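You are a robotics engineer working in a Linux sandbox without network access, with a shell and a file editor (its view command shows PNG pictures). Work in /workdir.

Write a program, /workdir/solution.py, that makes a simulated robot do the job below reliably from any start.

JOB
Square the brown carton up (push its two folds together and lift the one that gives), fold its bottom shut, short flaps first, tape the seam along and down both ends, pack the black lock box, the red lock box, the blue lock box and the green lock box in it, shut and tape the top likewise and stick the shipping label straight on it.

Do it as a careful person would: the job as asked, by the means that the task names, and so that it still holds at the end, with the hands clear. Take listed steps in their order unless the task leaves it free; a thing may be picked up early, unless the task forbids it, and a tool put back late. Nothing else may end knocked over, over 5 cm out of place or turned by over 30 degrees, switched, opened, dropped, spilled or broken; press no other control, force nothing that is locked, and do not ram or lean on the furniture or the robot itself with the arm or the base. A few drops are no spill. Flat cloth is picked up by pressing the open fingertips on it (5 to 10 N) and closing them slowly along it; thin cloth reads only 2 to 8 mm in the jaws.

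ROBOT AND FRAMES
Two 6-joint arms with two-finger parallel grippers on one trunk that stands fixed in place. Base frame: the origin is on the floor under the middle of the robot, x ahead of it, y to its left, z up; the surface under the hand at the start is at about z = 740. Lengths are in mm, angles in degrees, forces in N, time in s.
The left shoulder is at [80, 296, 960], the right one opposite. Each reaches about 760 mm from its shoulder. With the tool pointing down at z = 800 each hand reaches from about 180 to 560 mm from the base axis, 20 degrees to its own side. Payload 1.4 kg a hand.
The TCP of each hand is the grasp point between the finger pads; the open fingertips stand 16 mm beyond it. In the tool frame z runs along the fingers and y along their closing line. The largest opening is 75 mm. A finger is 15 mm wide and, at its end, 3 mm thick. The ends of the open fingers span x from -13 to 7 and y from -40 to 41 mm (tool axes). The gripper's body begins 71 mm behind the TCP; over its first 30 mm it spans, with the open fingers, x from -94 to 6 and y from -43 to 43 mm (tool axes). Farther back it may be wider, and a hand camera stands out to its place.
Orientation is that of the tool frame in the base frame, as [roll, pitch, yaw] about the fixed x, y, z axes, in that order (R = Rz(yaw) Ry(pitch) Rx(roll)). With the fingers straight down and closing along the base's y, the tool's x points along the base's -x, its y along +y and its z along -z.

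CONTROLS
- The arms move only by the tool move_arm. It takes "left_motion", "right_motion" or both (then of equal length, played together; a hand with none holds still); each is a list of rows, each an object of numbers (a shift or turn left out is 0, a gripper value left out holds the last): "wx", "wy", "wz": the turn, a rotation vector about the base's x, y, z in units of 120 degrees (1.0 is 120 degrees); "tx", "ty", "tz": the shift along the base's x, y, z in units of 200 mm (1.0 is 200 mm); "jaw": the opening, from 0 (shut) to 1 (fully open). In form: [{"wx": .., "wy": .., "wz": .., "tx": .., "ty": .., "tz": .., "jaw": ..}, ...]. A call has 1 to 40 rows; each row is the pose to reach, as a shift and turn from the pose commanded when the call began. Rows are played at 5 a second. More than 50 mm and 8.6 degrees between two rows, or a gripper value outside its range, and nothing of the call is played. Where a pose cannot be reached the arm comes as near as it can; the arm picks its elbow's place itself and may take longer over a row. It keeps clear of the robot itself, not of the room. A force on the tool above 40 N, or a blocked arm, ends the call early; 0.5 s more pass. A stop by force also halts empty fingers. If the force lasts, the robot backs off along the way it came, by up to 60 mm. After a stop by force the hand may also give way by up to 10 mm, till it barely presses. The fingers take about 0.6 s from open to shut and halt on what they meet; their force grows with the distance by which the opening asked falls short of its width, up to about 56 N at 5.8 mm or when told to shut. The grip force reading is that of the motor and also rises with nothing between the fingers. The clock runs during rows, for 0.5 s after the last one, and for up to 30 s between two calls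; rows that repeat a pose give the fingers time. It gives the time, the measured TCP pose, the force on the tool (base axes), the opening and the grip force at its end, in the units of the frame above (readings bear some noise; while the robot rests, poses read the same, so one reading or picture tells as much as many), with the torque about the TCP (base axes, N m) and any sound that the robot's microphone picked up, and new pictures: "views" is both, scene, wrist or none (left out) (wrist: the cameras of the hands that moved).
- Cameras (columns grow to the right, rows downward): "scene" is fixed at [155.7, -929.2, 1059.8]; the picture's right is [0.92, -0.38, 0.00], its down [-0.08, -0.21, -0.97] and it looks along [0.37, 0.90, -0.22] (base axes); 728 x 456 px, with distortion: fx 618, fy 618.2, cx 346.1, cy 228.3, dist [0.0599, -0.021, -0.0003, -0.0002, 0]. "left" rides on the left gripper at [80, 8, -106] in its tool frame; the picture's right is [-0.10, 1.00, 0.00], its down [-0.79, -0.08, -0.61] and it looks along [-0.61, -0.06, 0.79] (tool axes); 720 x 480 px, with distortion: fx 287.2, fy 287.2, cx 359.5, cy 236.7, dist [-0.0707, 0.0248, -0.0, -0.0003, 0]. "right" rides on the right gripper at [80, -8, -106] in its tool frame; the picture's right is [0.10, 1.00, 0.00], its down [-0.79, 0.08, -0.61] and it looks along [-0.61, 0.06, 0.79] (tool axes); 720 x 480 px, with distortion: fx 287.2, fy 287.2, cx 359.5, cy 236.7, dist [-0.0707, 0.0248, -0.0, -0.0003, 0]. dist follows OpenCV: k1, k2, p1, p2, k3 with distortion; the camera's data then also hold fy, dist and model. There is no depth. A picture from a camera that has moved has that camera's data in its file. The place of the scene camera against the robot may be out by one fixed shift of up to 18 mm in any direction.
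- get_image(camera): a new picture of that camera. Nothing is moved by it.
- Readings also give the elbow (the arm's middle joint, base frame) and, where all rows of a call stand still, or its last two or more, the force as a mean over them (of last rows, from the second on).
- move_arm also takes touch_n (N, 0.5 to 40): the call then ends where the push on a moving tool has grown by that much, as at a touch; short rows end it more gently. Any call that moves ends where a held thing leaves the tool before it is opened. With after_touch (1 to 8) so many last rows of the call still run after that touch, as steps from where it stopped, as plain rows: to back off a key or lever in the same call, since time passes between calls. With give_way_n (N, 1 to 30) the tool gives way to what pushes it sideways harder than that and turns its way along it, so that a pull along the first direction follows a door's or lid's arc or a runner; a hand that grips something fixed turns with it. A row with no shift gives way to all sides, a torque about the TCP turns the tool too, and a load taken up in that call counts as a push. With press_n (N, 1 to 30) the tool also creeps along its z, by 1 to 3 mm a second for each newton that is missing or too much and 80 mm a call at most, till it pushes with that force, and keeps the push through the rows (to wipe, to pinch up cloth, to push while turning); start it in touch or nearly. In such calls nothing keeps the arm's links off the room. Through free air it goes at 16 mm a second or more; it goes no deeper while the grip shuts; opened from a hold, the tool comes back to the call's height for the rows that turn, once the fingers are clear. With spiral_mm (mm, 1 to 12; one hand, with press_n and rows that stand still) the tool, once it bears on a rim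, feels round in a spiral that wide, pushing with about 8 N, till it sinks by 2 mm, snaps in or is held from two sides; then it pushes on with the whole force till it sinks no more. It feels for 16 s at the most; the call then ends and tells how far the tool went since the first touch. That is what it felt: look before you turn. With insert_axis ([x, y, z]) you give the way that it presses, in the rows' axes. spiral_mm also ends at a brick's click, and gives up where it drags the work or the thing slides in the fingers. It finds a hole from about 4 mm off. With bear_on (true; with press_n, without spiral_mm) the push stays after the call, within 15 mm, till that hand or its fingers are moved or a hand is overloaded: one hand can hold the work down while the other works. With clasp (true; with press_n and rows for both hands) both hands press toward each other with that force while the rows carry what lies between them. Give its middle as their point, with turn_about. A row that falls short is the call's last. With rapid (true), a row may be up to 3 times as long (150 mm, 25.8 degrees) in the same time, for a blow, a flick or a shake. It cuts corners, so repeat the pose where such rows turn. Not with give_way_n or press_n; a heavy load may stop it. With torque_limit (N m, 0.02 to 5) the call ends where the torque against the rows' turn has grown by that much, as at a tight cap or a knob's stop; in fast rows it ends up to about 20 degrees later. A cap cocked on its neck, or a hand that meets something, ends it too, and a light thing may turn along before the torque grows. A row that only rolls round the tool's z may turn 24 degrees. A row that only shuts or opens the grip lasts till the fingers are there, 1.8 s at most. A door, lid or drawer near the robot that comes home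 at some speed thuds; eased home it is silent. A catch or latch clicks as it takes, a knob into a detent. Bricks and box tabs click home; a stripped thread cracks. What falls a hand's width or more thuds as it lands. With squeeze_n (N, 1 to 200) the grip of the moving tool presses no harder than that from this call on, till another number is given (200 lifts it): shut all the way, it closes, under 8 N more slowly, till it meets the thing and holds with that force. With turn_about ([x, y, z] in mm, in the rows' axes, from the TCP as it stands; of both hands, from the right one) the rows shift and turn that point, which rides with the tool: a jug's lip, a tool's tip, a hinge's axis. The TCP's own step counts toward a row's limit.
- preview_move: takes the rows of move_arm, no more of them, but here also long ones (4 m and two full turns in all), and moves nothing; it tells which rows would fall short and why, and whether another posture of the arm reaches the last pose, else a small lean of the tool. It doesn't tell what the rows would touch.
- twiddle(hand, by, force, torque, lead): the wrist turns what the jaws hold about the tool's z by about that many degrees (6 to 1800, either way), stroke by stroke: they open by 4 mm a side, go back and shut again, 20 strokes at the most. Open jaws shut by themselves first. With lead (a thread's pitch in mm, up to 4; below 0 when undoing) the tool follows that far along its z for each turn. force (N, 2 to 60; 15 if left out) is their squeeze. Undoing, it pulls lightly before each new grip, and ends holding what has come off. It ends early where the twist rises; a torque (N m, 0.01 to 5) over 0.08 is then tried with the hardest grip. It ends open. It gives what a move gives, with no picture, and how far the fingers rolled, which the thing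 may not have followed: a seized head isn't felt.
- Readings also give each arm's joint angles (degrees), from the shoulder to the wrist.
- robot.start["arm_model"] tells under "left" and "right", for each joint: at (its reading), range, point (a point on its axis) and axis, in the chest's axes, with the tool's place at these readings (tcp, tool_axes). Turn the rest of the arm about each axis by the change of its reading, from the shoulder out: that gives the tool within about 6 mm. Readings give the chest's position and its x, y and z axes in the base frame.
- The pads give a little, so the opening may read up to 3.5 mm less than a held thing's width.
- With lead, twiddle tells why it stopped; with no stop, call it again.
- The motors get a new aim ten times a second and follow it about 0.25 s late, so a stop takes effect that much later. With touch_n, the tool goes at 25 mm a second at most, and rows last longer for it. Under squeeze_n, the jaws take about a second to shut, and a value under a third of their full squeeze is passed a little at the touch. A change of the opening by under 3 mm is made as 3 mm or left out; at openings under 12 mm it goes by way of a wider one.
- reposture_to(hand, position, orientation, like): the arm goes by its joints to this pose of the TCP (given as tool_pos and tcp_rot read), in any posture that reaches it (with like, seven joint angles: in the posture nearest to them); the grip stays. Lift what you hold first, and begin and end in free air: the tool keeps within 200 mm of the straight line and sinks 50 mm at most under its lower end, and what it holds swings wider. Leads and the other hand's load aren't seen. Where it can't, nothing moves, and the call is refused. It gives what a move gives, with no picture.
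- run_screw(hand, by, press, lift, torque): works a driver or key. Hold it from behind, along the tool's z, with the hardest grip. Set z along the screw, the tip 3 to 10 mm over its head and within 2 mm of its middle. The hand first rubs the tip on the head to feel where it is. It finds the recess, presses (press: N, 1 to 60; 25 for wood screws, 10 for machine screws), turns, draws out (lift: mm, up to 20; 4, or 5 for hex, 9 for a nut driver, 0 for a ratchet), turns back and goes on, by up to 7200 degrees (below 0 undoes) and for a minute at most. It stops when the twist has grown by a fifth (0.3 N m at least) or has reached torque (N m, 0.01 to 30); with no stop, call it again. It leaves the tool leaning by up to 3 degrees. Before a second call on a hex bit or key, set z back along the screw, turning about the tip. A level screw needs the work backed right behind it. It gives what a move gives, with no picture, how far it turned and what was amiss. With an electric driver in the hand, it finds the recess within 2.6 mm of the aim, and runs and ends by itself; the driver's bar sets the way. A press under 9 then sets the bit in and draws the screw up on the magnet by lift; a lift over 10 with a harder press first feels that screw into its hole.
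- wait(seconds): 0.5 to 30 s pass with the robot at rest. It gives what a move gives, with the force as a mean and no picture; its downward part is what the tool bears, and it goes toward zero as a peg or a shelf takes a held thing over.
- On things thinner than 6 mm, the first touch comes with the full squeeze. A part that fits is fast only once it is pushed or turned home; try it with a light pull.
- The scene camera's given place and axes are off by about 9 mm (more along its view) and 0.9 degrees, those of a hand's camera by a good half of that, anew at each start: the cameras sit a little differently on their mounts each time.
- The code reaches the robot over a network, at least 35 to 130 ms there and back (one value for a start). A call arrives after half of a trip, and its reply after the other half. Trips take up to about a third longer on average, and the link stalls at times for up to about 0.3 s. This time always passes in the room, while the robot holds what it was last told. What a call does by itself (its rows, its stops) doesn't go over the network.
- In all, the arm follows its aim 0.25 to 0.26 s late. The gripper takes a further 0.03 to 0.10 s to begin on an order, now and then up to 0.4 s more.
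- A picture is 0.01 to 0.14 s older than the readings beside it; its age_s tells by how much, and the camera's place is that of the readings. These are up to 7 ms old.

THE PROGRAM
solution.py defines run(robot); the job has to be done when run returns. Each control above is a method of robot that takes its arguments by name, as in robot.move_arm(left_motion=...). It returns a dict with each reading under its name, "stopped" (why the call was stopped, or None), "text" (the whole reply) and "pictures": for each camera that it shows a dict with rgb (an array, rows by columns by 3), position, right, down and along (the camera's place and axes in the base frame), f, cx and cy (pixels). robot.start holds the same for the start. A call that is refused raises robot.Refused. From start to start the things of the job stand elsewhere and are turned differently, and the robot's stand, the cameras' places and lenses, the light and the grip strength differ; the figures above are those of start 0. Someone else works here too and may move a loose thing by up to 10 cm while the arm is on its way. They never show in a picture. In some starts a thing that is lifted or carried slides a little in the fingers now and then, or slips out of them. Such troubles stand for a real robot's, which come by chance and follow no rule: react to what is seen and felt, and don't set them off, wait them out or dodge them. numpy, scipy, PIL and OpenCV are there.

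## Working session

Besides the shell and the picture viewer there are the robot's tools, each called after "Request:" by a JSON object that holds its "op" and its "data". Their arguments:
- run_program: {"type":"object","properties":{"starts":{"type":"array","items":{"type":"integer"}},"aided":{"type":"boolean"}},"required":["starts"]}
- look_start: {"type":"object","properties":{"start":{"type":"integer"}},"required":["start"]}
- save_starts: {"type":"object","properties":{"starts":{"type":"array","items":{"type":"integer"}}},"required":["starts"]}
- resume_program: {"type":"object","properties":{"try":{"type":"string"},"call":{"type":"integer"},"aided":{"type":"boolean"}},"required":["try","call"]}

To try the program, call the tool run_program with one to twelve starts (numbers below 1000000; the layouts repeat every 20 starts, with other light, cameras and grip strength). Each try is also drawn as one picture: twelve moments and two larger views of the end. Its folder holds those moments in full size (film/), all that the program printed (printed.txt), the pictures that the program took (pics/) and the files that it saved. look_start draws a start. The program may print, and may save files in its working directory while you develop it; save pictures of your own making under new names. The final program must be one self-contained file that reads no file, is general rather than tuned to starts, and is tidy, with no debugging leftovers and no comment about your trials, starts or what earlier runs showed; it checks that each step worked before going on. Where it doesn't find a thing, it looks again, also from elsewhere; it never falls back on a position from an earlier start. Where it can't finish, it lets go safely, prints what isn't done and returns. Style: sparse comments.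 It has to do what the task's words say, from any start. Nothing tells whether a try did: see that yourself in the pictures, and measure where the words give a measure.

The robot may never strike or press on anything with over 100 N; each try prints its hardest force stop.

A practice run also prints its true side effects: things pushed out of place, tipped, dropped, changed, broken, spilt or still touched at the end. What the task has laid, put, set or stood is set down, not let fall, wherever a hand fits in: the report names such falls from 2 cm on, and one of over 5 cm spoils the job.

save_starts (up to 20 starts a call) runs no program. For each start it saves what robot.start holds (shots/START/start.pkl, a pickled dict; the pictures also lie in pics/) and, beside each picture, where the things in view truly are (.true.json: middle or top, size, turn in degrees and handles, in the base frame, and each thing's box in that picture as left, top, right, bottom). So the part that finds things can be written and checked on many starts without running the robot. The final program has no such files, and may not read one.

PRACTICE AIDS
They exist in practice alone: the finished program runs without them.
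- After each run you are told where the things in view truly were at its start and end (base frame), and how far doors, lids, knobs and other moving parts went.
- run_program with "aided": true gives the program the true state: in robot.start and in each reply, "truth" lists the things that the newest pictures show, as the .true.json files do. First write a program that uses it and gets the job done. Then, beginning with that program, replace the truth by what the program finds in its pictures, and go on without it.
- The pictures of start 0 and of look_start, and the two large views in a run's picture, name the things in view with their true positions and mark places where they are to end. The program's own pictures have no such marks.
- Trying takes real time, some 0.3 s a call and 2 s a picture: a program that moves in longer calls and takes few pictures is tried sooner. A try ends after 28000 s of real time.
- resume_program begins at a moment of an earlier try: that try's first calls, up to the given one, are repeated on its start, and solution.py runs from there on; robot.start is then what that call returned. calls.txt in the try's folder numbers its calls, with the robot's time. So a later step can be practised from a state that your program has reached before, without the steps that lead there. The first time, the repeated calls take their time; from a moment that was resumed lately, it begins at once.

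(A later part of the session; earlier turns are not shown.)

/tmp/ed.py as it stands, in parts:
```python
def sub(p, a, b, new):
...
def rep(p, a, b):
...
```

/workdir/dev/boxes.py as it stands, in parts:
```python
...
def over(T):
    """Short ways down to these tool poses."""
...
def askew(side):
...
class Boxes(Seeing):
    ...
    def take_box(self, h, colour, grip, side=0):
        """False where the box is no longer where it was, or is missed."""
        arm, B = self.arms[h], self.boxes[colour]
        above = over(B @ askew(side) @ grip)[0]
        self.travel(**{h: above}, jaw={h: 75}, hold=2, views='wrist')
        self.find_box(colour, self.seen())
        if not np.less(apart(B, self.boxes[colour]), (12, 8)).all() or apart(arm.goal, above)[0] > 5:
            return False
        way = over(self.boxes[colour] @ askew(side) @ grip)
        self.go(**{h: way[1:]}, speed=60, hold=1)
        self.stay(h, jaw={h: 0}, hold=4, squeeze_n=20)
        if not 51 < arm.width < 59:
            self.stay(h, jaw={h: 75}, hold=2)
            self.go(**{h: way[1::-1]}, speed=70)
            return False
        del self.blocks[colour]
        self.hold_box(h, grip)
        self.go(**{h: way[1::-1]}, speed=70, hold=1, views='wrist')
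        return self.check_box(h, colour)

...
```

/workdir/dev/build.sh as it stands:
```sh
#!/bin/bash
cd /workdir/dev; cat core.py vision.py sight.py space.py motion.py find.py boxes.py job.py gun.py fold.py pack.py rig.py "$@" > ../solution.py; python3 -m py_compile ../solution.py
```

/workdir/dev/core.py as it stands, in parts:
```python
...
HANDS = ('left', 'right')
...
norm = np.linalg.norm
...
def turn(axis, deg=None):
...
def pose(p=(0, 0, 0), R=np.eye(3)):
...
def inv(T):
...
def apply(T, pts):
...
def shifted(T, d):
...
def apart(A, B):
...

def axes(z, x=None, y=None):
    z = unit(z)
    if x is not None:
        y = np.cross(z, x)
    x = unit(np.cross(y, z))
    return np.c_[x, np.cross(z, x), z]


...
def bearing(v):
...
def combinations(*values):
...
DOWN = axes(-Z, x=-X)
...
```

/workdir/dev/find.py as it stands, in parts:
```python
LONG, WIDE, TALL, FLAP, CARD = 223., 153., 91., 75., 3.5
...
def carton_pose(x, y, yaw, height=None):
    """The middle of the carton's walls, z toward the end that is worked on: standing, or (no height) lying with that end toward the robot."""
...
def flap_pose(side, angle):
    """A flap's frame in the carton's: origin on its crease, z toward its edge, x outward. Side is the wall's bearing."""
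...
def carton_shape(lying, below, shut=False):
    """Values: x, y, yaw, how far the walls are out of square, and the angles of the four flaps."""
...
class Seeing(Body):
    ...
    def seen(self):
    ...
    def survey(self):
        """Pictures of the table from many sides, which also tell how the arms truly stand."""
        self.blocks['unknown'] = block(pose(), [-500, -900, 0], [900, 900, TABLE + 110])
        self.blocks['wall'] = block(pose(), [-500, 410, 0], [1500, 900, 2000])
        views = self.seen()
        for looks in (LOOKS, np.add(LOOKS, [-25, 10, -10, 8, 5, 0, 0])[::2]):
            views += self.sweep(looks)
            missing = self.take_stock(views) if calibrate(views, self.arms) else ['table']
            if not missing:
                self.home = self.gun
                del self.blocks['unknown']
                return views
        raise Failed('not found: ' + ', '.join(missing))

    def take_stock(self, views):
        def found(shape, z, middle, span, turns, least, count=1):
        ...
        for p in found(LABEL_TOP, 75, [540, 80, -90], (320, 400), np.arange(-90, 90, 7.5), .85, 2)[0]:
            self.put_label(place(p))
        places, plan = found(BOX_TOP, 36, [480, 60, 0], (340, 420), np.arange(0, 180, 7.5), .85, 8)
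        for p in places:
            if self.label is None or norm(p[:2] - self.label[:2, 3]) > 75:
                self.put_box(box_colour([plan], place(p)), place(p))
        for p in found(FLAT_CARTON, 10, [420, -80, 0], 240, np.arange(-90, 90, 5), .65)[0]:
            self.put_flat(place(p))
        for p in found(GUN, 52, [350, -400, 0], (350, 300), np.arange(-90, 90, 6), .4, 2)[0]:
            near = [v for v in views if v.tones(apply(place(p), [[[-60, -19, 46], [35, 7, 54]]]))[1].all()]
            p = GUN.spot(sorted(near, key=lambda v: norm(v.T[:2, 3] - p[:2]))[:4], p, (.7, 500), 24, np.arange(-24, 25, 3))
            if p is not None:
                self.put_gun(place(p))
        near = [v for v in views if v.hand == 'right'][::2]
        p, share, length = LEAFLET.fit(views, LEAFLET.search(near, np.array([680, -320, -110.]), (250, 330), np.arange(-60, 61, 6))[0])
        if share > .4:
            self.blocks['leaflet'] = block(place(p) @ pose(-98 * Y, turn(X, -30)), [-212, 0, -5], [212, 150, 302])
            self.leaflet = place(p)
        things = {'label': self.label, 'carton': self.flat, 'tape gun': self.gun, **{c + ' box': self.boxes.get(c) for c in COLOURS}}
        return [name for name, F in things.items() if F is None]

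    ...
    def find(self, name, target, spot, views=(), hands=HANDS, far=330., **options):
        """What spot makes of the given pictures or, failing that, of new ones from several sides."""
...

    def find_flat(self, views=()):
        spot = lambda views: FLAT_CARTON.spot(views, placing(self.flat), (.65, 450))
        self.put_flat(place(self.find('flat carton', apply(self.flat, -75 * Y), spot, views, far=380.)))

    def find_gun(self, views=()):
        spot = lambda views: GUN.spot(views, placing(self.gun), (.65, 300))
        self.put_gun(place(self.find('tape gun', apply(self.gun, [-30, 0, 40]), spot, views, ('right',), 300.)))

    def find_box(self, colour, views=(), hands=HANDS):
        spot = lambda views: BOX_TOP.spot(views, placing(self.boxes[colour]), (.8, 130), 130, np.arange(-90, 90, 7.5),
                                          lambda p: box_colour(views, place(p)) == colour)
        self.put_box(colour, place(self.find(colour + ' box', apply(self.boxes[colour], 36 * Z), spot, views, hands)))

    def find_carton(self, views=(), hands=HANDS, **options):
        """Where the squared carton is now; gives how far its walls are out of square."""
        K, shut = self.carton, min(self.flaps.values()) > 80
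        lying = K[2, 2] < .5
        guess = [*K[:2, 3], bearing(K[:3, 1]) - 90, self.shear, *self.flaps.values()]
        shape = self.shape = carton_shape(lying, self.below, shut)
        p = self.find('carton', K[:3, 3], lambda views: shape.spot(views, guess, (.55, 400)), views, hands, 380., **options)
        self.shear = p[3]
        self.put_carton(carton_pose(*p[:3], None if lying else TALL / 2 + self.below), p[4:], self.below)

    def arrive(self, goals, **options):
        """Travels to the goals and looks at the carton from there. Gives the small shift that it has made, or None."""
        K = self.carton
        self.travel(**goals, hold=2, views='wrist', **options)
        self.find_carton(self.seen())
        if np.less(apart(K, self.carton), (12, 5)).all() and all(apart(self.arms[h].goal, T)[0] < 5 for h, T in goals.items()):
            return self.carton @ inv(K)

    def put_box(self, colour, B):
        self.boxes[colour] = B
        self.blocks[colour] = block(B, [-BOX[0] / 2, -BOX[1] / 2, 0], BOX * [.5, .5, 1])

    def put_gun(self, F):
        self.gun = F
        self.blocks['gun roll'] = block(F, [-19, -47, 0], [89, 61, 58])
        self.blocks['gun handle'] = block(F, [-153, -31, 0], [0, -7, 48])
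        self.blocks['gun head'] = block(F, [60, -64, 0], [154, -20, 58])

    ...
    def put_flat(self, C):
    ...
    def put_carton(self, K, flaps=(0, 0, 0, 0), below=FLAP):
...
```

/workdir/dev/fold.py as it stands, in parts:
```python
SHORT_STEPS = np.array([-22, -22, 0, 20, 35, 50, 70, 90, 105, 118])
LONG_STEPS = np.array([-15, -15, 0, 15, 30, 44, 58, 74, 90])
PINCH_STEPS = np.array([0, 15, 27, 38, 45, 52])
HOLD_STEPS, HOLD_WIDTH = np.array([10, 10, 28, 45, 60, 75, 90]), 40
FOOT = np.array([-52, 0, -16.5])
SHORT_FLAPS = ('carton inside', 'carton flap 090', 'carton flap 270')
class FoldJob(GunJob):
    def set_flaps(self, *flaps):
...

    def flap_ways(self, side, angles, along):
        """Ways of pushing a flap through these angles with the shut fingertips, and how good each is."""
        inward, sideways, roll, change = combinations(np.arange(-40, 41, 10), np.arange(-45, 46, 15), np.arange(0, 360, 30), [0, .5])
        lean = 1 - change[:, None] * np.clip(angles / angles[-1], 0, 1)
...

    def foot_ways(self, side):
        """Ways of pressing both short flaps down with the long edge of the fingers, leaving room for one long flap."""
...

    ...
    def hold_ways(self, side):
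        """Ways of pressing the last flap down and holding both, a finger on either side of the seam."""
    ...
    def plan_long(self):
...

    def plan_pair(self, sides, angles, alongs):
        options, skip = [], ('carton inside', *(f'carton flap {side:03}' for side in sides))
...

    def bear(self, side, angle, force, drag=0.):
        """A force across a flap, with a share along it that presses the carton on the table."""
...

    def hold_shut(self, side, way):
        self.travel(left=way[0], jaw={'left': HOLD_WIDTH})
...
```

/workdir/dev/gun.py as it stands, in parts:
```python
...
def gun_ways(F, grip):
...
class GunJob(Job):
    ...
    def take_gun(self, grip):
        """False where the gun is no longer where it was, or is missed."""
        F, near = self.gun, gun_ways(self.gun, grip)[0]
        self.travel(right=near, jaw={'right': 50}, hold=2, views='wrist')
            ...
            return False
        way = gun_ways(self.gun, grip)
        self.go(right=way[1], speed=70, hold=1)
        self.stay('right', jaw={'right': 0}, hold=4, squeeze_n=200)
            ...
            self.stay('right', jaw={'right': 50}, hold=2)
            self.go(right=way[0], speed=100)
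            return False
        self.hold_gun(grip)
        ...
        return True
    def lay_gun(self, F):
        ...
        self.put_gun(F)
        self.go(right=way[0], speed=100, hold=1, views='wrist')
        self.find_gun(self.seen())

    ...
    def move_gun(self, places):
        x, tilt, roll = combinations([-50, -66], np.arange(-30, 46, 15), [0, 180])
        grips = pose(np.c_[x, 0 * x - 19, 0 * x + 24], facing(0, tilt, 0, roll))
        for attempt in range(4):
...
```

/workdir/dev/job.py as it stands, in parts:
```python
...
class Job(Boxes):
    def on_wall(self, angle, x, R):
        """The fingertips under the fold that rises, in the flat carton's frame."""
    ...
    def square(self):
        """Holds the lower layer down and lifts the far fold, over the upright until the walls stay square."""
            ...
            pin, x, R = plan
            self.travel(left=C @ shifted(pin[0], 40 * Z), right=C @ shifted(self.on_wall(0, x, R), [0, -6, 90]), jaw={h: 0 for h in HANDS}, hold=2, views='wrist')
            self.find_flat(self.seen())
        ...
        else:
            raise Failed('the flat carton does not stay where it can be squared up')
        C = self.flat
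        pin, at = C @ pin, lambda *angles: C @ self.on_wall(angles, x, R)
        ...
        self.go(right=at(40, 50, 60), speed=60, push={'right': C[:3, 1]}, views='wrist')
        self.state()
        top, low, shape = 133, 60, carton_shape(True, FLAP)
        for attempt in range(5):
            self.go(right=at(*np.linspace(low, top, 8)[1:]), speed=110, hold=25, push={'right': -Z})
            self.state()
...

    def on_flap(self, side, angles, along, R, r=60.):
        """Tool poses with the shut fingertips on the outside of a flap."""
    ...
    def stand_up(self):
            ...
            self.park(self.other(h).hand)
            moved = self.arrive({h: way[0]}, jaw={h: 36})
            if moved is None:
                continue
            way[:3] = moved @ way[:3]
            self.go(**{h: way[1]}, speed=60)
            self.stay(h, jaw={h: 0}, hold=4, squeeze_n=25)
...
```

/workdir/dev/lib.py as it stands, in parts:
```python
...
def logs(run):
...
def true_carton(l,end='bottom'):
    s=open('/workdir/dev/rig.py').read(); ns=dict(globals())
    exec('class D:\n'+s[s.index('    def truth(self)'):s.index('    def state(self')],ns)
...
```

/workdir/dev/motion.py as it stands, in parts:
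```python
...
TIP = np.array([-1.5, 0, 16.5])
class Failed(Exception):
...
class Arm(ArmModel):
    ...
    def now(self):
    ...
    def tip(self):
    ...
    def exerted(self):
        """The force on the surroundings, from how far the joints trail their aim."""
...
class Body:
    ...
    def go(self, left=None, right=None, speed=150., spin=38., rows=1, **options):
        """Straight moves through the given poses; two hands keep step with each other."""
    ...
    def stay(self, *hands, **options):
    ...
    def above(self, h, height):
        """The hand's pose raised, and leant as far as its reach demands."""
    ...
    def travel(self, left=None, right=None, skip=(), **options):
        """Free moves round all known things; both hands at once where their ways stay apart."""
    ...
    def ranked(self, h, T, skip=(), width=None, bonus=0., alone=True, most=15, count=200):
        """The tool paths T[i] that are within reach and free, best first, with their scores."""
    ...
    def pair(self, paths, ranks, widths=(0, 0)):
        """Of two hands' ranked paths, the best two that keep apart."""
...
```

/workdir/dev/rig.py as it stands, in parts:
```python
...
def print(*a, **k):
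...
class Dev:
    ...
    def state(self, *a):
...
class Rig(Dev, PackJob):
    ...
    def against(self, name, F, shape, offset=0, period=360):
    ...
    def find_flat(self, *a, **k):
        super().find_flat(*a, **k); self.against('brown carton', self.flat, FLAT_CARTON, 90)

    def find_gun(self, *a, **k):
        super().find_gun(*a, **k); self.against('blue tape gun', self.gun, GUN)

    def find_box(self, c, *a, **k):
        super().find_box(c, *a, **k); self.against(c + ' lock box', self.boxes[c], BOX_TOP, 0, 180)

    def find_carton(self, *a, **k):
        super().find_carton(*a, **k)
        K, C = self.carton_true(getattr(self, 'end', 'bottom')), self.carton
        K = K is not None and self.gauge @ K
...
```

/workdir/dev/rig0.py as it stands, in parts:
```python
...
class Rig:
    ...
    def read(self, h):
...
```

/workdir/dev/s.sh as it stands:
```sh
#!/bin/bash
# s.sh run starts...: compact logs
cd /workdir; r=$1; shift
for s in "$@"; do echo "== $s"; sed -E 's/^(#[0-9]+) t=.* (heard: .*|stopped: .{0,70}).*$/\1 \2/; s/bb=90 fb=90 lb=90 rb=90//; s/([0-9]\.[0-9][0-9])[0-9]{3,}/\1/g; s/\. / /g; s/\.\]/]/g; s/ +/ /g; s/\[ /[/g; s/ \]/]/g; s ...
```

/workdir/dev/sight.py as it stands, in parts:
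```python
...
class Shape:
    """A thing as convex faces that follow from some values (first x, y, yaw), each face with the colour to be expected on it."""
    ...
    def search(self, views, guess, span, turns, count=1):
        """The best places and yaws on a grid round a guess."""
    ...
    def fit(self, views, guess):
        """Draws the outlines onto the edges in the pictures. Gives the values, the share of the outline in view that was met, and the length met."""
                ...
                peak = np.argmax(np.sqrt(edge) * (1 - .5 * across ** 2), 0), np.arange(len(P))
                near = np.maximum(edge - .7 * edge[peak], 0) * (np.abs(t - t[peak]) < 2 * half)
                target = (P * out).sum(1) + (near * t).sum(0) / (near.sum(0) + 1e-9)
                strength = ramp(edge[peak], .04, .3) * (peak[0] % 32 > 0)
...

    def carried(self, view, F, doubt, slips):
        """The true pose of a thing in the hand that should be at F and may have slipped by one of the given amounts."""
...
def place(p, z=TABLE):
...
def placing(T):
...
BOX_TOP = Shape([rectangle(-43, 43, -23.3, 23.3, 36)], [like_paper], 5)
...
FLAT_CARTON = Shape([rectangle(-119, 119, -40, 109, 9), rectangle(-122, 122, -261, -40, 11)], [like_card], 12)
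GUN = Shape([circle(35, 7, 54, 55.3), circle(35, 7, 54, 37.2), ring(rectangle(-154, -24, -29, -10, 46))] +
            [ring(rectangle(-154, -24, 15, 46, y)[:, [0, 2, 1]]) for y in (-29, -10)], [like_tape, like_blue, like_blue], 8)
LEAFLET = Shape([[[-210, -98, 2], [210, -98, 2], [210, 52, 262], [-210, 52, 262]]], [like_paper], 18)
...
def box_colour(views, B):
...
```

View /workdir/v/m.png

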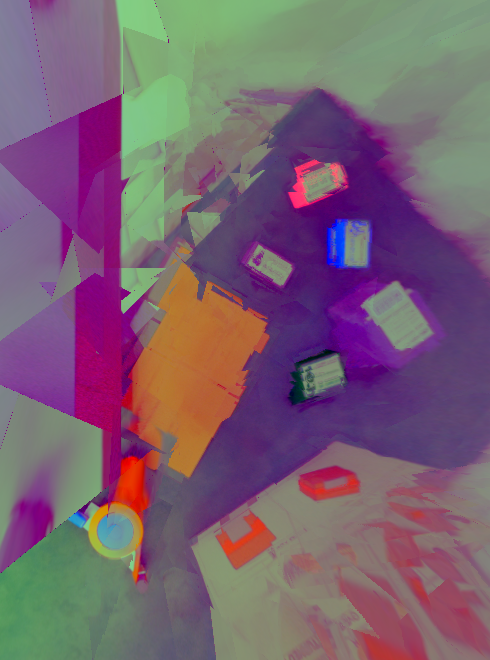

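```bash
cd /workdir/dev; cat ed.py; cat > p1.py <<'E'
from ed import *
rep('find.py','''                self.home = self.gun
                del self.blocks['unknown']
''','''                del self.blocks['unknown']
                self.find_gun()
                self.home = self.gun
''')
sub('find.py','''        for p in found(GUN, 52''','''        near = [v for v in views if v.hand == 'right'][::2]''','''        for p in found(GUN, 52, [350, -400, 0], (350, 300), np.arange(-90, 90, 6), .4, 2)[0]:
            self.put_gun(place(p))
''')
sub('find.py','''    def find_flat(self''','''    def put_box(''','''    def find_flat(self, views=()):
        """Like the other finders: true where the thing is still near the place that it was known at."""
        C, spot = self.flat, lambda views: FLAT_CARTON.spot(views, placing(self.flat), (.65, 450))
        self.put_flat(place(self.find('flat carton', apply(C, -75 * Y), spot, views, far=380.)))
        return near(C, self.flat, 12, 4)

    def find_box(self, colour, views=(), hands=HANDS):
        B = self.boxes[colour]
        spot = lambda views: BOX_TOP.spot(views, placing(B), (.8, 130), 130, np.arange(-90, 90, 7.5), lambda p: box_colour(views, place(p)) == colour)
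        self.put_box(colour, place(self.find(colour + ' box', apply(B, 36 * Z), spot, views, hands)))
        return near(B, self.boxes[colour], 12, 8)

    def find_gun(self, views=()):
        F = self.gun
        if not (views and GUN.stays(views, placing(F))):
            spot = lambda views: GUN.spot(views, placing(F), (.65, 300), turns=np.arange(-120, 121, 6))
            self.put_gun(place(self.find('tape gun', apply(F, [-30, 0, 40]), spot, (), ('right',), 300.)))
        return near(F, self.gun, 10, 5)

    def find_carton(self, views=(), hands=HANDS, **options):
        K, shut = self.carton, min(self.flaps.values()) > 80
        lying = K[2, 2] < .5
        guess = [*K[:2, 3], bearing(K[:3, 1]) - 90, self.shear, *self.flaps.values()]
        shape = self.shape = carton_shape(lying, self.below, shut)
        if not (views and shape.stays(views, guess)):
            p = self.find('carton', K[:3, 3], lambda views: shape.spot(views, guess, (.55, 400)), (), hands, 380., **options)
            self.shear = p[3]
            self.put_carton(carton_pose(*p[:3], None if lying else TALL / 2 + self.below), p[4:], self.below)
        return near(K, self.carton, 10, 4)

    def arrive(self, goals, find, **options):
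        """Travels to the goals and looks from there whether the thing to be handled is still in its place."""
        self.travel(**goals, hold=2, views='wrist', **options)
        if not find(self.seen()):
            return False
        away = {h: T for h, T in goals.items() if not near(self.arms[h].goal, T, 5, 5)}
        if away:
            self.travel(**away, **options)
        return True

''')
rep('core.py','''def axes(''','''def near(A, B, mm, degrees):
    return np.less(apart(A, B), (mm, degrees)).all()


def axes(''')
rep('find.py','''        near = [v for v in views if v.hand == 'right'][::2]
        p, share, length = LEAFLET.fit(views, LEAFLET.search(near,''','''        some = [v for v in views if v.hand == 'right'][::2]
        p, share, length = LEAFLET.fit(views, LEAFLET.search(some,''')
rep('sight.py','''                near = np.maximum(edge - .7 * edge[peak], 0) * (np.abs(t - t[peak]) < 2 * half)
                target = (P * out).sum(1) + (near * t).sum(0) / (near.sum(0) + 1e-9)''','''                crest = np.maximum(edge - .7 * edge[peak], 0) * (np.abs(t - t[peak]) < 2 * half)
                target = (P * out).sum(1) + (crest * t).sum(0) / (crest.sum(0) + 1e-9)''')
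rep('sight.py','''    def carried(''','''    def stays(self, views, known):
        """Whether pictures from close by agree with the known values."""
        p, share, length = Shape(self.faces, self.likes, self.step, np.r_[4, 4, 2, self.doubt[3:] / 6]).fit(views, known)
        self.fits = [(p, share, length)]
        print('   stays', (p - known)[:3], round(share, 2), round(length))
        return share > .6 and length > 250 and norm((p - known)[:3] * [1, 1, 2]) < 9

    def carried(''')
sub('boxes.py','''        arm, B = self.arms[h], self.boxes[colour]
        above''','''        way = over(self.boxes[colour] @ askew(side) @ grip)''','''        arm, above = self.arms[h], over(self.boxes[colour] @ askew(side) @ grip)[0]
        if not self.arrive({h: above}, lambda views: self.find_box(colour, views), jaw={h: 75}):
            return False
''')
sub('job.py','''            self.travel(left=C @ shifted(pin[0], 40 * Z), right''','''        else:
            raise Failed('the flat carton does not stay''','''            goals = {'left': C @ shifted(pin[0], 40 * Z), 'right': C @ shifted(self.on_wall(0, x, R), [0, -6, 90])}
            if self.arrive(goals, self.find_flat, jaw={h: 0 for h in HANDS}):
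                break
''')
rep('job.py','''            moved = self.arrive({h: way[0]}, jaw={h: 36})
            if moved is None:
                continue
            way[:3] = moved @ way[:3]
''','''            if not self.arrive({h: way[0]}, self.find_carton, jaw={h: 36}):
                continue
''')
rep('job.py','top, low, shape = 133, 60','top, low, shape = 138, 60')
sub('gun.py','''        F, near = self.gun, gun_ways''','''        way = gun_ways(self.gun, grip)
        self.go(right=way[1], speed=70''','''        if not self.arrive({'right': gun_ways(self.gun, grip)[0]}, self.find_gun, jaw={'right': 50}):
            return False
''')
rep('gun.py','''        self.go(right=way[0], speed=100, hold=1, views='wrist')
        self.find_gun(self.seen())''','''        self.go(right=way[0], speed=100)
        self.find_gun()''')
rep('gun.py','''        x, tilt, roll = combinations([-50, -66], np.arange(-30, 46, 15), [0, 180])
''','''        x, tilt, roll = np.transpose([(-70, 0, 0), (-66, 15, 0), (-64, 30, 0), (-47, 25, 180), (-47, 10, 180), (-47, -5, 180), (-50, -20, 180)])
''')

sub('fold.py','''    def flap_ways(''','''    def foot_ways(''','''    def flap_ways(self, side, angles, along, both=False):
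        """Ways of pushing a flap through these angles with the shut fingertips, or both spread along it, and how good each is."""
        inward, sideways, roll, change = combinations(np.arange(-40, 41, 10), [0] if both else np.arange(-45, 46, 15),
                                                      np.arange(0, 360, 180 if both else 30), [0, .5])
        lean = 1 - change[:, None] * np.clip(angles / angles[-1], 0, 1)
        R = turn(Y, inward[:, None] * lean) @ turn(X, sideways[:, None] * lean) @ (DOWN @ turn(Z, roll))[:, None]
        ways = self.on_flap(side, angles, along, self.carton[:3, :3] @ turn(Z, side) @ R)
        ways[:, 0, 2, 3] += 45
        self.info = np.c_[inward, sideways, roll, change]
        return ways, -np.abs(inward - 25 + angles[2]) / 6 - np.abs(sideways) / 15

''')
sub('fold.py','''    def plan_pair(''','''    def hold_shut(''','''    def bear(self, side, angle, force):
        return -force * (self.carton @ flap_pose(side, angle))[:3, 0]

    def plan_short(self):
        ways, ranks, info = {}, {}, {}
        for h, side in zip(HANDS, (90, 270)):
            ways[h], bonus = self.flap_ways(side, SHORT_STEPS, 0, h == 'left')
            ranks[h] = self.ranked(h, ways[h], SHORT_FLAPS, SPREAD * (h == 'left'), bonus, count=60)
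            info[h] = self.info
        score, i, j = self.pair(ways, ranks, (SPREAD, 0))
        if i is None:
            raise Failed('no room to fold the short flaps')
        print('short', score, info['left'][i], info['right'][j])
        return {'left': ways['left'][i], 'right': ways['right'][j]}

    def fold_short(self):
        """Both short flaps are pushed over at once, so that the forces cancel; spread fingers keep the walls square."""
        for attempt in range(4):
            ways = self.plan_short()
            at = lambda k: {h: ways[h][k] for h in HANDS}
            if self.arrive(at(0), self.find_carton, jaw={'left': SPREAD, 'right': 0}):
                break
        else:
            raise Failed('the carton does not stay in its place')
        self.go(**at(1), speed=80)
        self.go(**at(2), speed=40)
        for k, force in enumerate((4.5, 4.5, 4.5, 3.5, 2.5, 2.5, 2.5), 3):
            push = {h: self.bear(side, SHORT_STEPS[k], force) for h, side in zip(HANDS, (90, 270))}
            self.go(**at(k), speed=45, push=push, hold=1 + 15 * (k == len(SHORT_STEPS) - 1))
            self.state(self.count, SHORT_STEPS[k], *[apply(inv(self.arms[h].goal), self.arms[h].tip) - TIP for h in HANDS], self.left.exerted(), self.right.exerted())
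        self.go(**at([8, 7, 6]), speed=70, push={h: 0 * Z for h in HANDS})
        self.go(**{h: self.above(h, 60) for h in HANDS})
        self.set_flaps(0, 70, 0, 70)
        self.find_carton()

    def fold_long(self):
        """The right hand keeps the short flaps down while the left turns a long one over them; then the last one follows."""
        for attempt in range(4):
            options = self.plan_long()
            if not options:
                raise Failed('no room to fold the long flaps')
            score, side, pinch, foot = options[0][:4]
            print(score, side, *options[0][4:])
            if self.arrive({'left': pinch[0], 'right': foot[0]}, self.find_carton, jaw={'right': 0, 'left': 30}):
                break
        else:
            raise Failed('the carton does not stay in its place')
        self.right.point = FOOT
        self.go(left=pinch[1], right=foot[1], speed=60)
        self.go(left=pinch[1], right=foot[2], speed=40, push={'right': -4 * Z}, jaw={'left': 0}, squeeze_n=40, hold=2)
        self.state(self.count, 'foot', self.right.exerted())
        self.go(left=pinch[2:5], spin=20, push={'left': -3 * Z}, hold=1)
        self.go(right=foot[-1], speed=80, push={'right': 0 * Z})
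        self.right.point = TIP
        self.go(left=pinch[5:7], spin=20)
        self.state(self.count, 'turned')
        self.set_flaps(*np.roll([PINCH_STEPS[-1], 88, 0, 88], side // 90))
        way, hold = self.plan_last(side)
        self.push_last(180 - side, way)
        self.go(left=pinch[5:2:-1], spin=25, push={'left': 0 * Z})
        self.stay('left', jaw={'left': 26}, hold=2)
        self.go(left=pinch[7], speed=60)
        self.state(self.count, 'let go')
        self.set_flaps(*np.roll([28, 90, 90, 90], side // 90))
        self.hold_shut(side, self.carton @ hold)
        self.go(right=self.above('right', 60), push={'right': 0 * Z})
        self.state(self.count, 'held', self.left.exerted())
        self.find_carton(hands=('right',))

    def plan_last(self, side):
        """In the carton's frame: the right fingertips' way on the flap opposite, and the left ones' way to hold both down."""
        other = 180 - side
        y = np.interp(LONG_STEPS, [45, 90], [0, 1])
        ways, bonus = zip(*[self.flap_ways(other, LONG_STEPS, (a + (b - a) * y) * (1 - other / 90)) for a, b in ((20, -20), (0, -20), (-20, -35))])
        ways, bonus = np.concatenate(ways), np.concatenate([b - 2 * k for k, b in enumerate(bonus)])
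        ranks = {'right': self.ranked('right', ways, SHORT_FLAPS + (f'carton flap {other:03}', f'carton wall {other}'), 0, bonus, False, 8, 120)}
        holds, bonus = self.hold_ways(side)
        ranks['left'] = self.ranked('left', holds, 'carton', HOLD_WIDTH, bonus)
        score, i, j = self.pair({'left': holds, 'right': ways[:, [-1] * len(HOLD_STEPS)]}, ranks, (HOLD_WIDTH, 0))
        if i is None:
            raise Failed('no room to fold the last flap')
        print('last', score, self.hinfo[i], self.info[j % len(self.info)], j // len(self.info))
        return inv(self.carton) @ ways[j], inv(self.carton) @ holds[i]

    def push_last(self, side, way):
        """The fingertips stay a little ahead of the flap and press harder where it lags. The left hand's pinch tells how the carton yields."""
        pinch, at_rest, force, k = self.left.goal, inv(self.left.now) @ self.carton, 7., 3
        self.travel(right=self.carton @ way[0])
        self.go(right=self.carton @ way[1], speed=80)
        self.go(right=self.carton @ way[2], speed=40)
        for step in range(12):
            push = self.bear(side, LONG_STEPS[k], force)
            self.go(left=pinch, right=self.carton @ way[k], speed=45, push={'right': push, 'left': -push * [1, 1, 0] - 3 * Z}, hold=1)
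            grip = apply(inv(self.left.now @ at_rest), self.left.tip)
            K = place(placing(self.left.now @ at_rest), self.carton[2, 3])
            self.put_carton(shifted(K, (self.left.tip - apply(K, grip)) * [1, 1, 0]), self.flaps.values(), self.below)
            x, y, z = apply(inv(self.carton @ flap_pose(side, LONG_STEPS[k])), apply(self.right.now, [-1.5, 0, 12]))
            lag = np.degrees(np.arctan2(x - 6, z))
            self.state(self.count, LONG_STEPS[k], 'lag', round(lag), 'r', round(z), round(force, 1), placing(self.carton), self.left.exerted(), self.right.exerted())
            force = np.clip(force + lag / 6, 6, 12)
            k += lag < 8
            if k == len(way):
                return self.stay('right', push={'right': -10 * Z})
        raise Failed('the last flap does not fold')

''')
rep('fold.py','FOOT = np','SPREAD = 70\nFOOT = np')
rep('job.py','R, r=60.):','R, r=62.):')
E
python3 p1.py; sed -i 's/    def find_flat(self, \*a, \*\*k):\n        super().find_flat/XX/' rig.py; python3 - <<'E'
import re
s=open('/workdir/dev/rig.py').read()
s=s.replace("super().find_flat(*a, **k); self.against('brown carton', self.flat, FLAT_CARTON, 90)","r = super().find_flat(*a, **k); self.against('brown carton', self.flat, FLAT_CARTON, 90); return r")
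s=s.replace("super().find_gun(*a, **k); self.against('blue tape gun', self.gun, GUN)","r = super().find_gun(*a, **k); 'gauge' in self.__dict__ and self.against('blue tape gun', self.gun, GUN); return r")
s=s.replace("super().find_box(c, *a, **k); self.against(c + ' lock box', self.boxes[c], BOX_TOP, 0, 180)","r = super().find_box(c, *a, **k); self.against(c + ' lock box', self.boxes[c], BOX_TOP, 0, 180); return r")
s=s.replace("        super().find_carton(*a, **k)\n","        r = super().find_carton(*a, **k)\n").replace("180)])\n        self.state()\n","180)])\n        self.state()\n        return r\n")
open('/workdir/dev/rig.py','w').write(s)
E
grep -n "near" sight.py vision.py find.py boxes.py job.py gun.py fold.py pack.py | cut -c1-140
```

```text
def sub(p, a, b, new):
    p='/workdir/dev/'+p; s=open(p).read(); i=s.index(a); j=s.index(b, i) if b else len(s)
    open(p,'w').write(s[:i]+new+s[j:])
def rep(p, a, b):
    p='/workdir/dev/'+p; s=open(p).read(); assert a in s, a; open(p,'w').write(s.replace(a,b))
sight.py:140:        """The values that fit best, near a guess or else within a span of it; None where too little of the outline is met."""
find.py:130:        """Pictures of a point, each from as near to the wanted distance and direction as there is room."""
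find.py:161:        """Like the other finders: true where the thing is still near the place that it was known at."""
find.py:164:        return near(C, self.flat, 12, 4)
find.py:170:        return near(B, self.boxes[colour], 12, 8)
find.py:177:        return near(F, self.gun, 10, 5)
find.py:188:        return near(K, self.carton, 10, 4)
find.py:195:        away = {h: T for h, T in goals.items() if not near(self.arms[h].goal, T, 5, 5)}
pack.py:11:        """Lifts the standing carton between two fingertips, so that it swings over, and lays it down with its open end near."""
pack.py:68:    def draw_near(self, end):
pack.py:69:        """The shut fingers draw the box at this end to the near wall."""
pack.py:110:            self.draw_near(slot[1])
```

```bash
cd /workdir/dev; python3 - <<'E'
from ed import *
rep('fold.py','''        pinch, at_rest, force, k = self.left.goal, inv(self.left.now) @ self.carton, 7., 3
''','''        pinch, force, k = self.left.goal, 7., 3
        grip, across = apply(inv(self.carton), self.left.tip), self.carton[:3, 0] @ self.left.now[:3, :3]
''')
sub('fold.py','''            grip = apply(inv(self.left.now @ at_rest)''','''            x, y, z = apply(inv(self.carton @ flap_pose''','''            K = place([*self.left.tip[:2], bearing(self.left.now[:3, :3] @ across)], self.carton[2, 3]) @ pose(grip * [-1, -1, 0])
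            self.put_carton(K, self.flaps.values(), self.below)
''')
E
ls ../runs/055_start*/ | head -30; cd ..; W=200 T=60 G='^ ?[0-9]+ -?[0-9]+ |heard|steady' dev/s.sh 055 0; cat runs/055_start0/printed.txt | tail -5
```

```text
c133_left.png
c134_left.png
c135_right.png
c136_right.png
calls.txt
film
film.png
log2.pkl
out.txt
pics
printed.txt
shots.pkl
solution.py
== 0
 87 -138 -65 0 F [-0.4 0.1 0.1] err [6.5 2.1 -3.5] bias [0 0 0] trim [-3.9 -1.2 2.1] K [430.4 -140 861.4] yaw -144.0 bb=90 fb=90 rb=90 rw=88
 88 -127 -65 0 F [1.3 -0.2 -0.7] err [0 0.6 -1.1] bias [-0.2 0 0] trim [-3.9 -1.6 2.8] K [430.4 -140 861.4] yaw -144.0 bb=90 fb=90 rb=90 rw=88
 89 -125 -65 0 F [4 -0.1 0.3] err [0 0.5 -1.3] bias [-4.2 0 0] trim [-3.9 -1.9 3.6] K [430.5 -139.9 861.5] yaw -144.0 bb=90 fb=90 rb=90 rw=88
 90 -125 -45 0 F [3.6 0.5 1.2] err [0 1 -1.9] bias [-3.5 0 0] trim [-3.9 -2.5 4.7] K [429.9 -138.9 862.5] yaw -143.9 bb=90 fb=90 rb=90 rw=88
 91 -125 -45 0 F [4.7 -0.5 0] err [0 1.6 1.7] bias [-2.7 0 0] trim [-3.9 -3.4 3.7] K [428.8 -137.2 864.1] yaw -144.0 bb=90 fb=90 rb=90 rw=88
#92 heard: rip
 92 -125 -25 0 F [4.6 -0.4 0.5] err [0 2.8 -1.8] bias [0.3 0 0] trim [-3.9 -5.1 4.7] K [427.2 -135.2 866.3] yaw -144.0 z [-0.03, 0.04, 1.0] bb=90 fb=90 rb=90 rw=88
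 93 -125 -25 0 F [5.7 -1 -0.8] err [0 -0.1 2.2] bias [3.5 0 0] trim [-3.9 -5 3.4] K [426.3 -131.8 868.3] yaw -143.5 z [-0.04, 0.06, 1.0] bb=90 fb=90 rb=90 rw=88
 94 -125 -4 0 F [5.5 -0.4 0] err [0 -0.6 -1.3] bias [6.9 0 0] trim [-3.9 -4.6 4.2] K [425 -129.9 870] yaw -143.5 z [-0.05, 0.07, 1.0] bb=90 fb=90 rb=90 rw=88
#95 heard: rip
 95 -126 -2 1 F [0.1 0 0.4] err [-4.3 -1.7 1.1] bias [6.9 0 0] trim [-1.3 -3.6 3.6] K [431.4 -138.5 861.4] yaw -143.6 bb=90 fb=90 rb=90 rw=88
 96 -122 19 2 F [-0.2 0.5 1.4] err [1.3 -2.1 -1.6] bias [6.9 0 0] trim [-2.1 -2.4 4.5] K [431.4 -138.5 861.4] yaw -143.6 bb=90 fb=90 rb=90 rw=88
 97 -98 19 4 F [-0.4 -0.6 -0.9] err [2.7 -0.5 2.3] bias [6.9 0 0] trim [-3.8 -2.1 3.2] K [431.4 -138.5 861.4] yaw -143.6 bb=90 fb=90 rb=90 rw=88
 98 -96 13 5 F [-0.3 -0.7 -2.3] err [1.4 2.6 0] bias [6.9 0 -1.1] trim [-4.6 -3.6 3.2] K [431.4 -138.5 861.4] yaw -143.6 bb=90 fb=90 rb=90 rw=88
#99 heard: rip
 99 -96 12 5.32 F [-0.2 -0.3 -6.1] err [0.3 -0.6 0] bias [6.9 0 0.3] trim [-4.8 -3.2 3.2] K [431.4 -138.4 861.4] yaw -143.5 bb=90 fb=90 rb=90 rw=88
 100 -75 12 7.05 F [0.4 0.4 -5] err [-10.1 -2.7 0] bias [6.9 0 0.2] trim [1.2 -1.6 3.2] K [431.4 -138.4 861.4] yaw -143.5 bb=90 fb=90 rb=90 rw=88
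#101 heard: rip
 101 -50 12 9.11 F [0.6 0.3 -5] err [-5.9 -0.2 0] bias [6.9 0 0.3] trim [4.8 -1.5 3.2] K [431.4 -138.3 861.4] yaw -143.5 bb=90 fb=90 rb=90 rw=88
#102 heard: rip
 102 -20 12 11.58 F [0.4 0.4 -5] err [2 0.1 0] bias [6.9 0 0.4] trim [3.6 -1.6 3.2] K [431.4 -138.3 861.4] yaw -143.5 bb=90 fb=90 rb=90 rw=88
steady 8.50 9.0 65 250 60 180
 106 steady [1.1 -1.2 -15.9] [64.6 -51.7 12.8] K [431.4 -138.5 861.4] yaw -143.6 bb=90 fb=90 rb=90 rw=88
#107 heard: rip
 107 15 12 19.0 F [0.1 0.2 -5.3] err [4.5 2 0] bias [6.9 0 0.8] trim [0.9 -2.8 3.2] K [431.4 -138.3 861.6] yaw -143.5 bb=90 fb=90 rb=90 rw=88
#108 heard: rip
 108 45 12 26.0 F [0.7 0.7 -4.7] err [-2.4 -0.1 0] bias [6.9 0 1.1] trim [2.3 -2.7 3.2] K [431.4 -138.2 861.6] yaw -143.4 bb=90 fb=90 rb=90 rw=88
#109 heard: rip
 109 75 12 33.0 F [0.4 0.5 -4.8] err [3.6 -3.1 0] bias [6.9 0 0.7] trim [0.2 -0.9 3.2] K [431.4 -138.2 861.6] yaw -143.4 bb=90 fb=90 rb=90 rw=88
#110 heard: rip
 110 108 12 40.0 F [0.5 0.9 -0.4] err [19.2 2.6 0] bias [6.9 0 -24.2] trim [-11.3 -2.5 3.2] K [431.4 -138 861.6] yaw -143.3 bb=90 fb=90 rb=90 rw=88
#111 heard: rip
 111 113 14 42 F [-1.3 -0.2 0.7] err [5.7 -9.5 -1.6] bias [6.9 0 -24.2] trim [-14.7 3.2 4.1] K [431.4 -138 861.6] yaw -143.3 bb=90 fb=90 rb=90 rw=88
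 112 133 12 44 F [0 0.4 0.7] err [-11.8 2.1 3.5] bias [6.9 0 -24.2] trim [-7.7 2 2] K [431.4 -138 861.6] yaw -143.3 bb=90 fb=90 rb=90 rw=88
 113 133 -6 46 F [0.8 0.9 0.6] err [-8.1 0.1 2.8] bias [6.9 0 -24.2] trim [-2.8 1.9 0.4] K [431.4 -138 861.6] yaw -143.3 bb=90 fb=90 rb=90 rw=88
 114 126 -6 47 F [-0.2 1.3 0.9] err [0 -0.1 3.4] bias [1.9 0 -24.2] trim [-2.8 2 -1.7] K [431.4 -138 861.6] yaw -143.3 bb=90 fb=90 rb=90 rw=88
#115 heard: rip
 115 125 -6 47 F [-6 0.9 -0.3] err [0 -2.7 0.4] bias [1.8 0 -24.2] trim [-2.8 3.6 -1.9] K [432.1 -138 861.6] yaw -143.2 bb=90 fb=90 rb=90 rw=88
#116 heard: rip
 116 125 -25 47 F [-6.4 0.6 -0.9] err [0 -1.6 4.4] bias [2.2 0 -24.2] trim [-2.8 4.6 -4.5] K [432.2 -138 861.6] yaw -143.2 bb=90 fb=90 rb=90 rw=88
 117 125 -25 47 F [-4.9 1 -0.3] err [0 0.3 -3.6] bias [1.8 0 -24.2] trim [-2.8 4.4 -2.4] K [432.2 -138 861.6] yaw -143.2 bb=90 fb=90 rb=90 rw=88
 118 125 -48 47 F [-5.4 0.6 -0.6] err [0 0.7 -0.3] bias [2.1 0 -24.2] trim [-2.8 4 -2.2] K [432.3 -138 861.6] yaw -143.3 bb=90 fb=90 rb=90 rw=88
 119 125 -48 47 F [-4.6 -0.2 -0.2] err [0 3 -4.1] bias [2.1 0 -24.2] trim [-2.8 2.2 0.2] K [432.3 -138 861.6] yaw -143.3 bb=90 fb=90 rb=90 rw=88
 120 125 -70 47 F [-4.7 -0.6 -0.5] err [0 0.6 3.4] bias [1.9 0 -24.2] trim [-2.8 1.8 -1.8] K [432.3 -138 861.6] yaw -143.3 bb=90 fb=90 rb=90 rw=88
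 121 125 -70 41 F [-6.3 -1.4 -3.7] err [3.9 -5 8] bias [1.9 0 -24.2] trim [-5.2 4.9 -6.6] K [435.2 -138.5 861.6] yaw -141.9 bb=90 fb=90 rb=90 rw=88
 122 126 -70 36 F [-7.8 -2.8 -7] err [8.4 -9.7 11.5] bias [1.9 0 -24.2] trim [-10.2 10.7 -13.5] K [438.8 -138.3 861.5] yaw -140.4 bb=90 fb=90 rb=90 rw=88
 123 128 -70 31 F [-8.4 -3.7 -9.6] err [12.7 -16.8 15.6] bias [1.9 0 -24.2] trim [-17.8 20 -20] K [440.9 -138 861.4] yaw -139.2 bb=90 fb=90 rb=90 rw=88
 124 135 -70 31 F [-3.7 -1.5 -6.5] err [17.1 -14.6 5] bias [1.9 0 -24.2] trim [-20 20 -20] K [440.9 -138 861.5] yaw -139.2 bb=90 fb=90 rb=90 rw=88
#125 heard: snap
```

```bash
cd /workdir/dev; cat > chk.py <<'E'
exec(open('/workdir/dev/lib.py').read())
L=logs('055_start0'); l=L[max(L)]
for n,t in l['memo']['known'].items():
    if 'gun' in n or 'tape' in n or 'label' in n or n=='brown carton' or 'green' in n: print(t)
print([ (n,L[n]['reply'].get('heard')) for n in L if n>100 and L[n]['reply'].get('heard')])
E
python3 chk.py; python3 mont.py 2>/dev/null | head -3; cat mont.py | head -21; ls ../runs/05[4-7]*/c*.png
```

```text
import sys, cv2, numpy as np
# mont.py out cols scale [rot] files...
out, cols, sc = sys.argv[1], int(sys.argv[2]), float(sys.argv[3])
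fs = sys.argv[4:]
ims = []
for f in fs:
    crop = None
    if '@' in f:
        f, c = f.split('@'); crop = list(map(int, c.split(',')))
    im = cv2.imread(f)
    if im is None: print('missing', f); continue
    if crop: im = im[crop[1]:crop[3], crop[0]:crop[2]]
    im = cv2.resize(im, None, fx=sc, fy=sc, interpolation=cv2.INTER_CUBIC if sc > 1 else cv2.INTER_AREA)
    cv2.putText(im, f.split('/')[-1][:-4] + ' ' + (f.split('/')[-3] if f.count('/') > 1 else ''), (4, 14), 0, 0.45, (0, 255, 255), 1, cv2.LINE_AA)
    ims.append(im)
H = max(i.shape[0] for i in ims); W = max(i.shape[1] for i in ims)
rows = (len(ims) + cols - 1) // cols
M = np.zeros((rows * H, cols * W, 3), np.uint8)
for k, i in enumerate(ims):
    r, c = divmod(k, cols); M[r*H:r*H+i.shape[0], c*W:c*W+i.shape[1]] = i
cv2.imwrite(out, M)
../runs/055_start0/c133_left.png
../runs/055_start0/c134_left.png
../runs/055_start0/c135_right.png
../runs/055_start0/c136_right.pngTraceback (most recent call last):
  File "/workdir/dev/chk.py", line 3, in <module>
    for n,t in l['memo']['known'].items():
               ~~~~~~~~~^^^^^^^^^
KeyError: 'known'
```

```bash
cd /workdir/dev; cat > chk.py <<'E'
exec(open('/workdir/dev/lib.py').read())
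L=logs('055_start0'); K={}
for n in L: K.update({t['name']:t for t in L[n]['reply'].get('truth',[])})
for n,t in K.items():
    if 'gun' in n or 'tape' in n or 'label' in n or n=='brown carton' or 'green' in n: print(t)
print([ (n,L[n]['reply'].get('heard')) for n in L if n>100 and L[n]['reply'].get('heard')])
E
python3 chk.py; r=../runs/055_start0; python3 mont.py ../v/m.png 2 0.9 $r/c133_left.png@0,0,720,400 $r/c134_left.png@0,0,720,400 $r/c135_right.png@0,0,720,400 $r/c136_right.png@0,0,720,400
```

```text
{'name': 'brown carton', 'centre': [500.0, -88.0, 861.0], 'size': [220.0, 91.0, 4.0], 'yaw': 132.0, 'tilt': 90, 'foot_top_z': [816.0, 907.0]}
{'name': 'green lock box', 'centre': [478.0, 234.0, 758.0], 'size': [95.0, 56.0, 36.0], 'yaw': -9.0, 'tilt': 0, 'foot_top_z': [740.0, 776.0]}
{'name': 'shipping label', 'centre': [679.0, 115.0, 815.0], 'size': [76.0, 114.0, 0.0], 'yaw': -83.0, 'tilt': 0, 'foot_top_z': [814.0, 816.0]}
{'name': 'blue tape gun', 'centre': [397.0, -482.0, 769.0], 'size': [307.0, 125.0, 58.0], 'yaw': 60.0, 'tilt': 0, 'foot_top_z': [740.0, 798.0], 'handles': [[364.0, -572.0, 769.0]]}
[(101, 'rip'), (102, 'rip'), (107, 'rip'), (108, 'rip'), (109, 'rip'), (110, 'rip'), (111, 'rip'), (115, 'rip'), (116, 'rip'), (125, 'snap')]
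```

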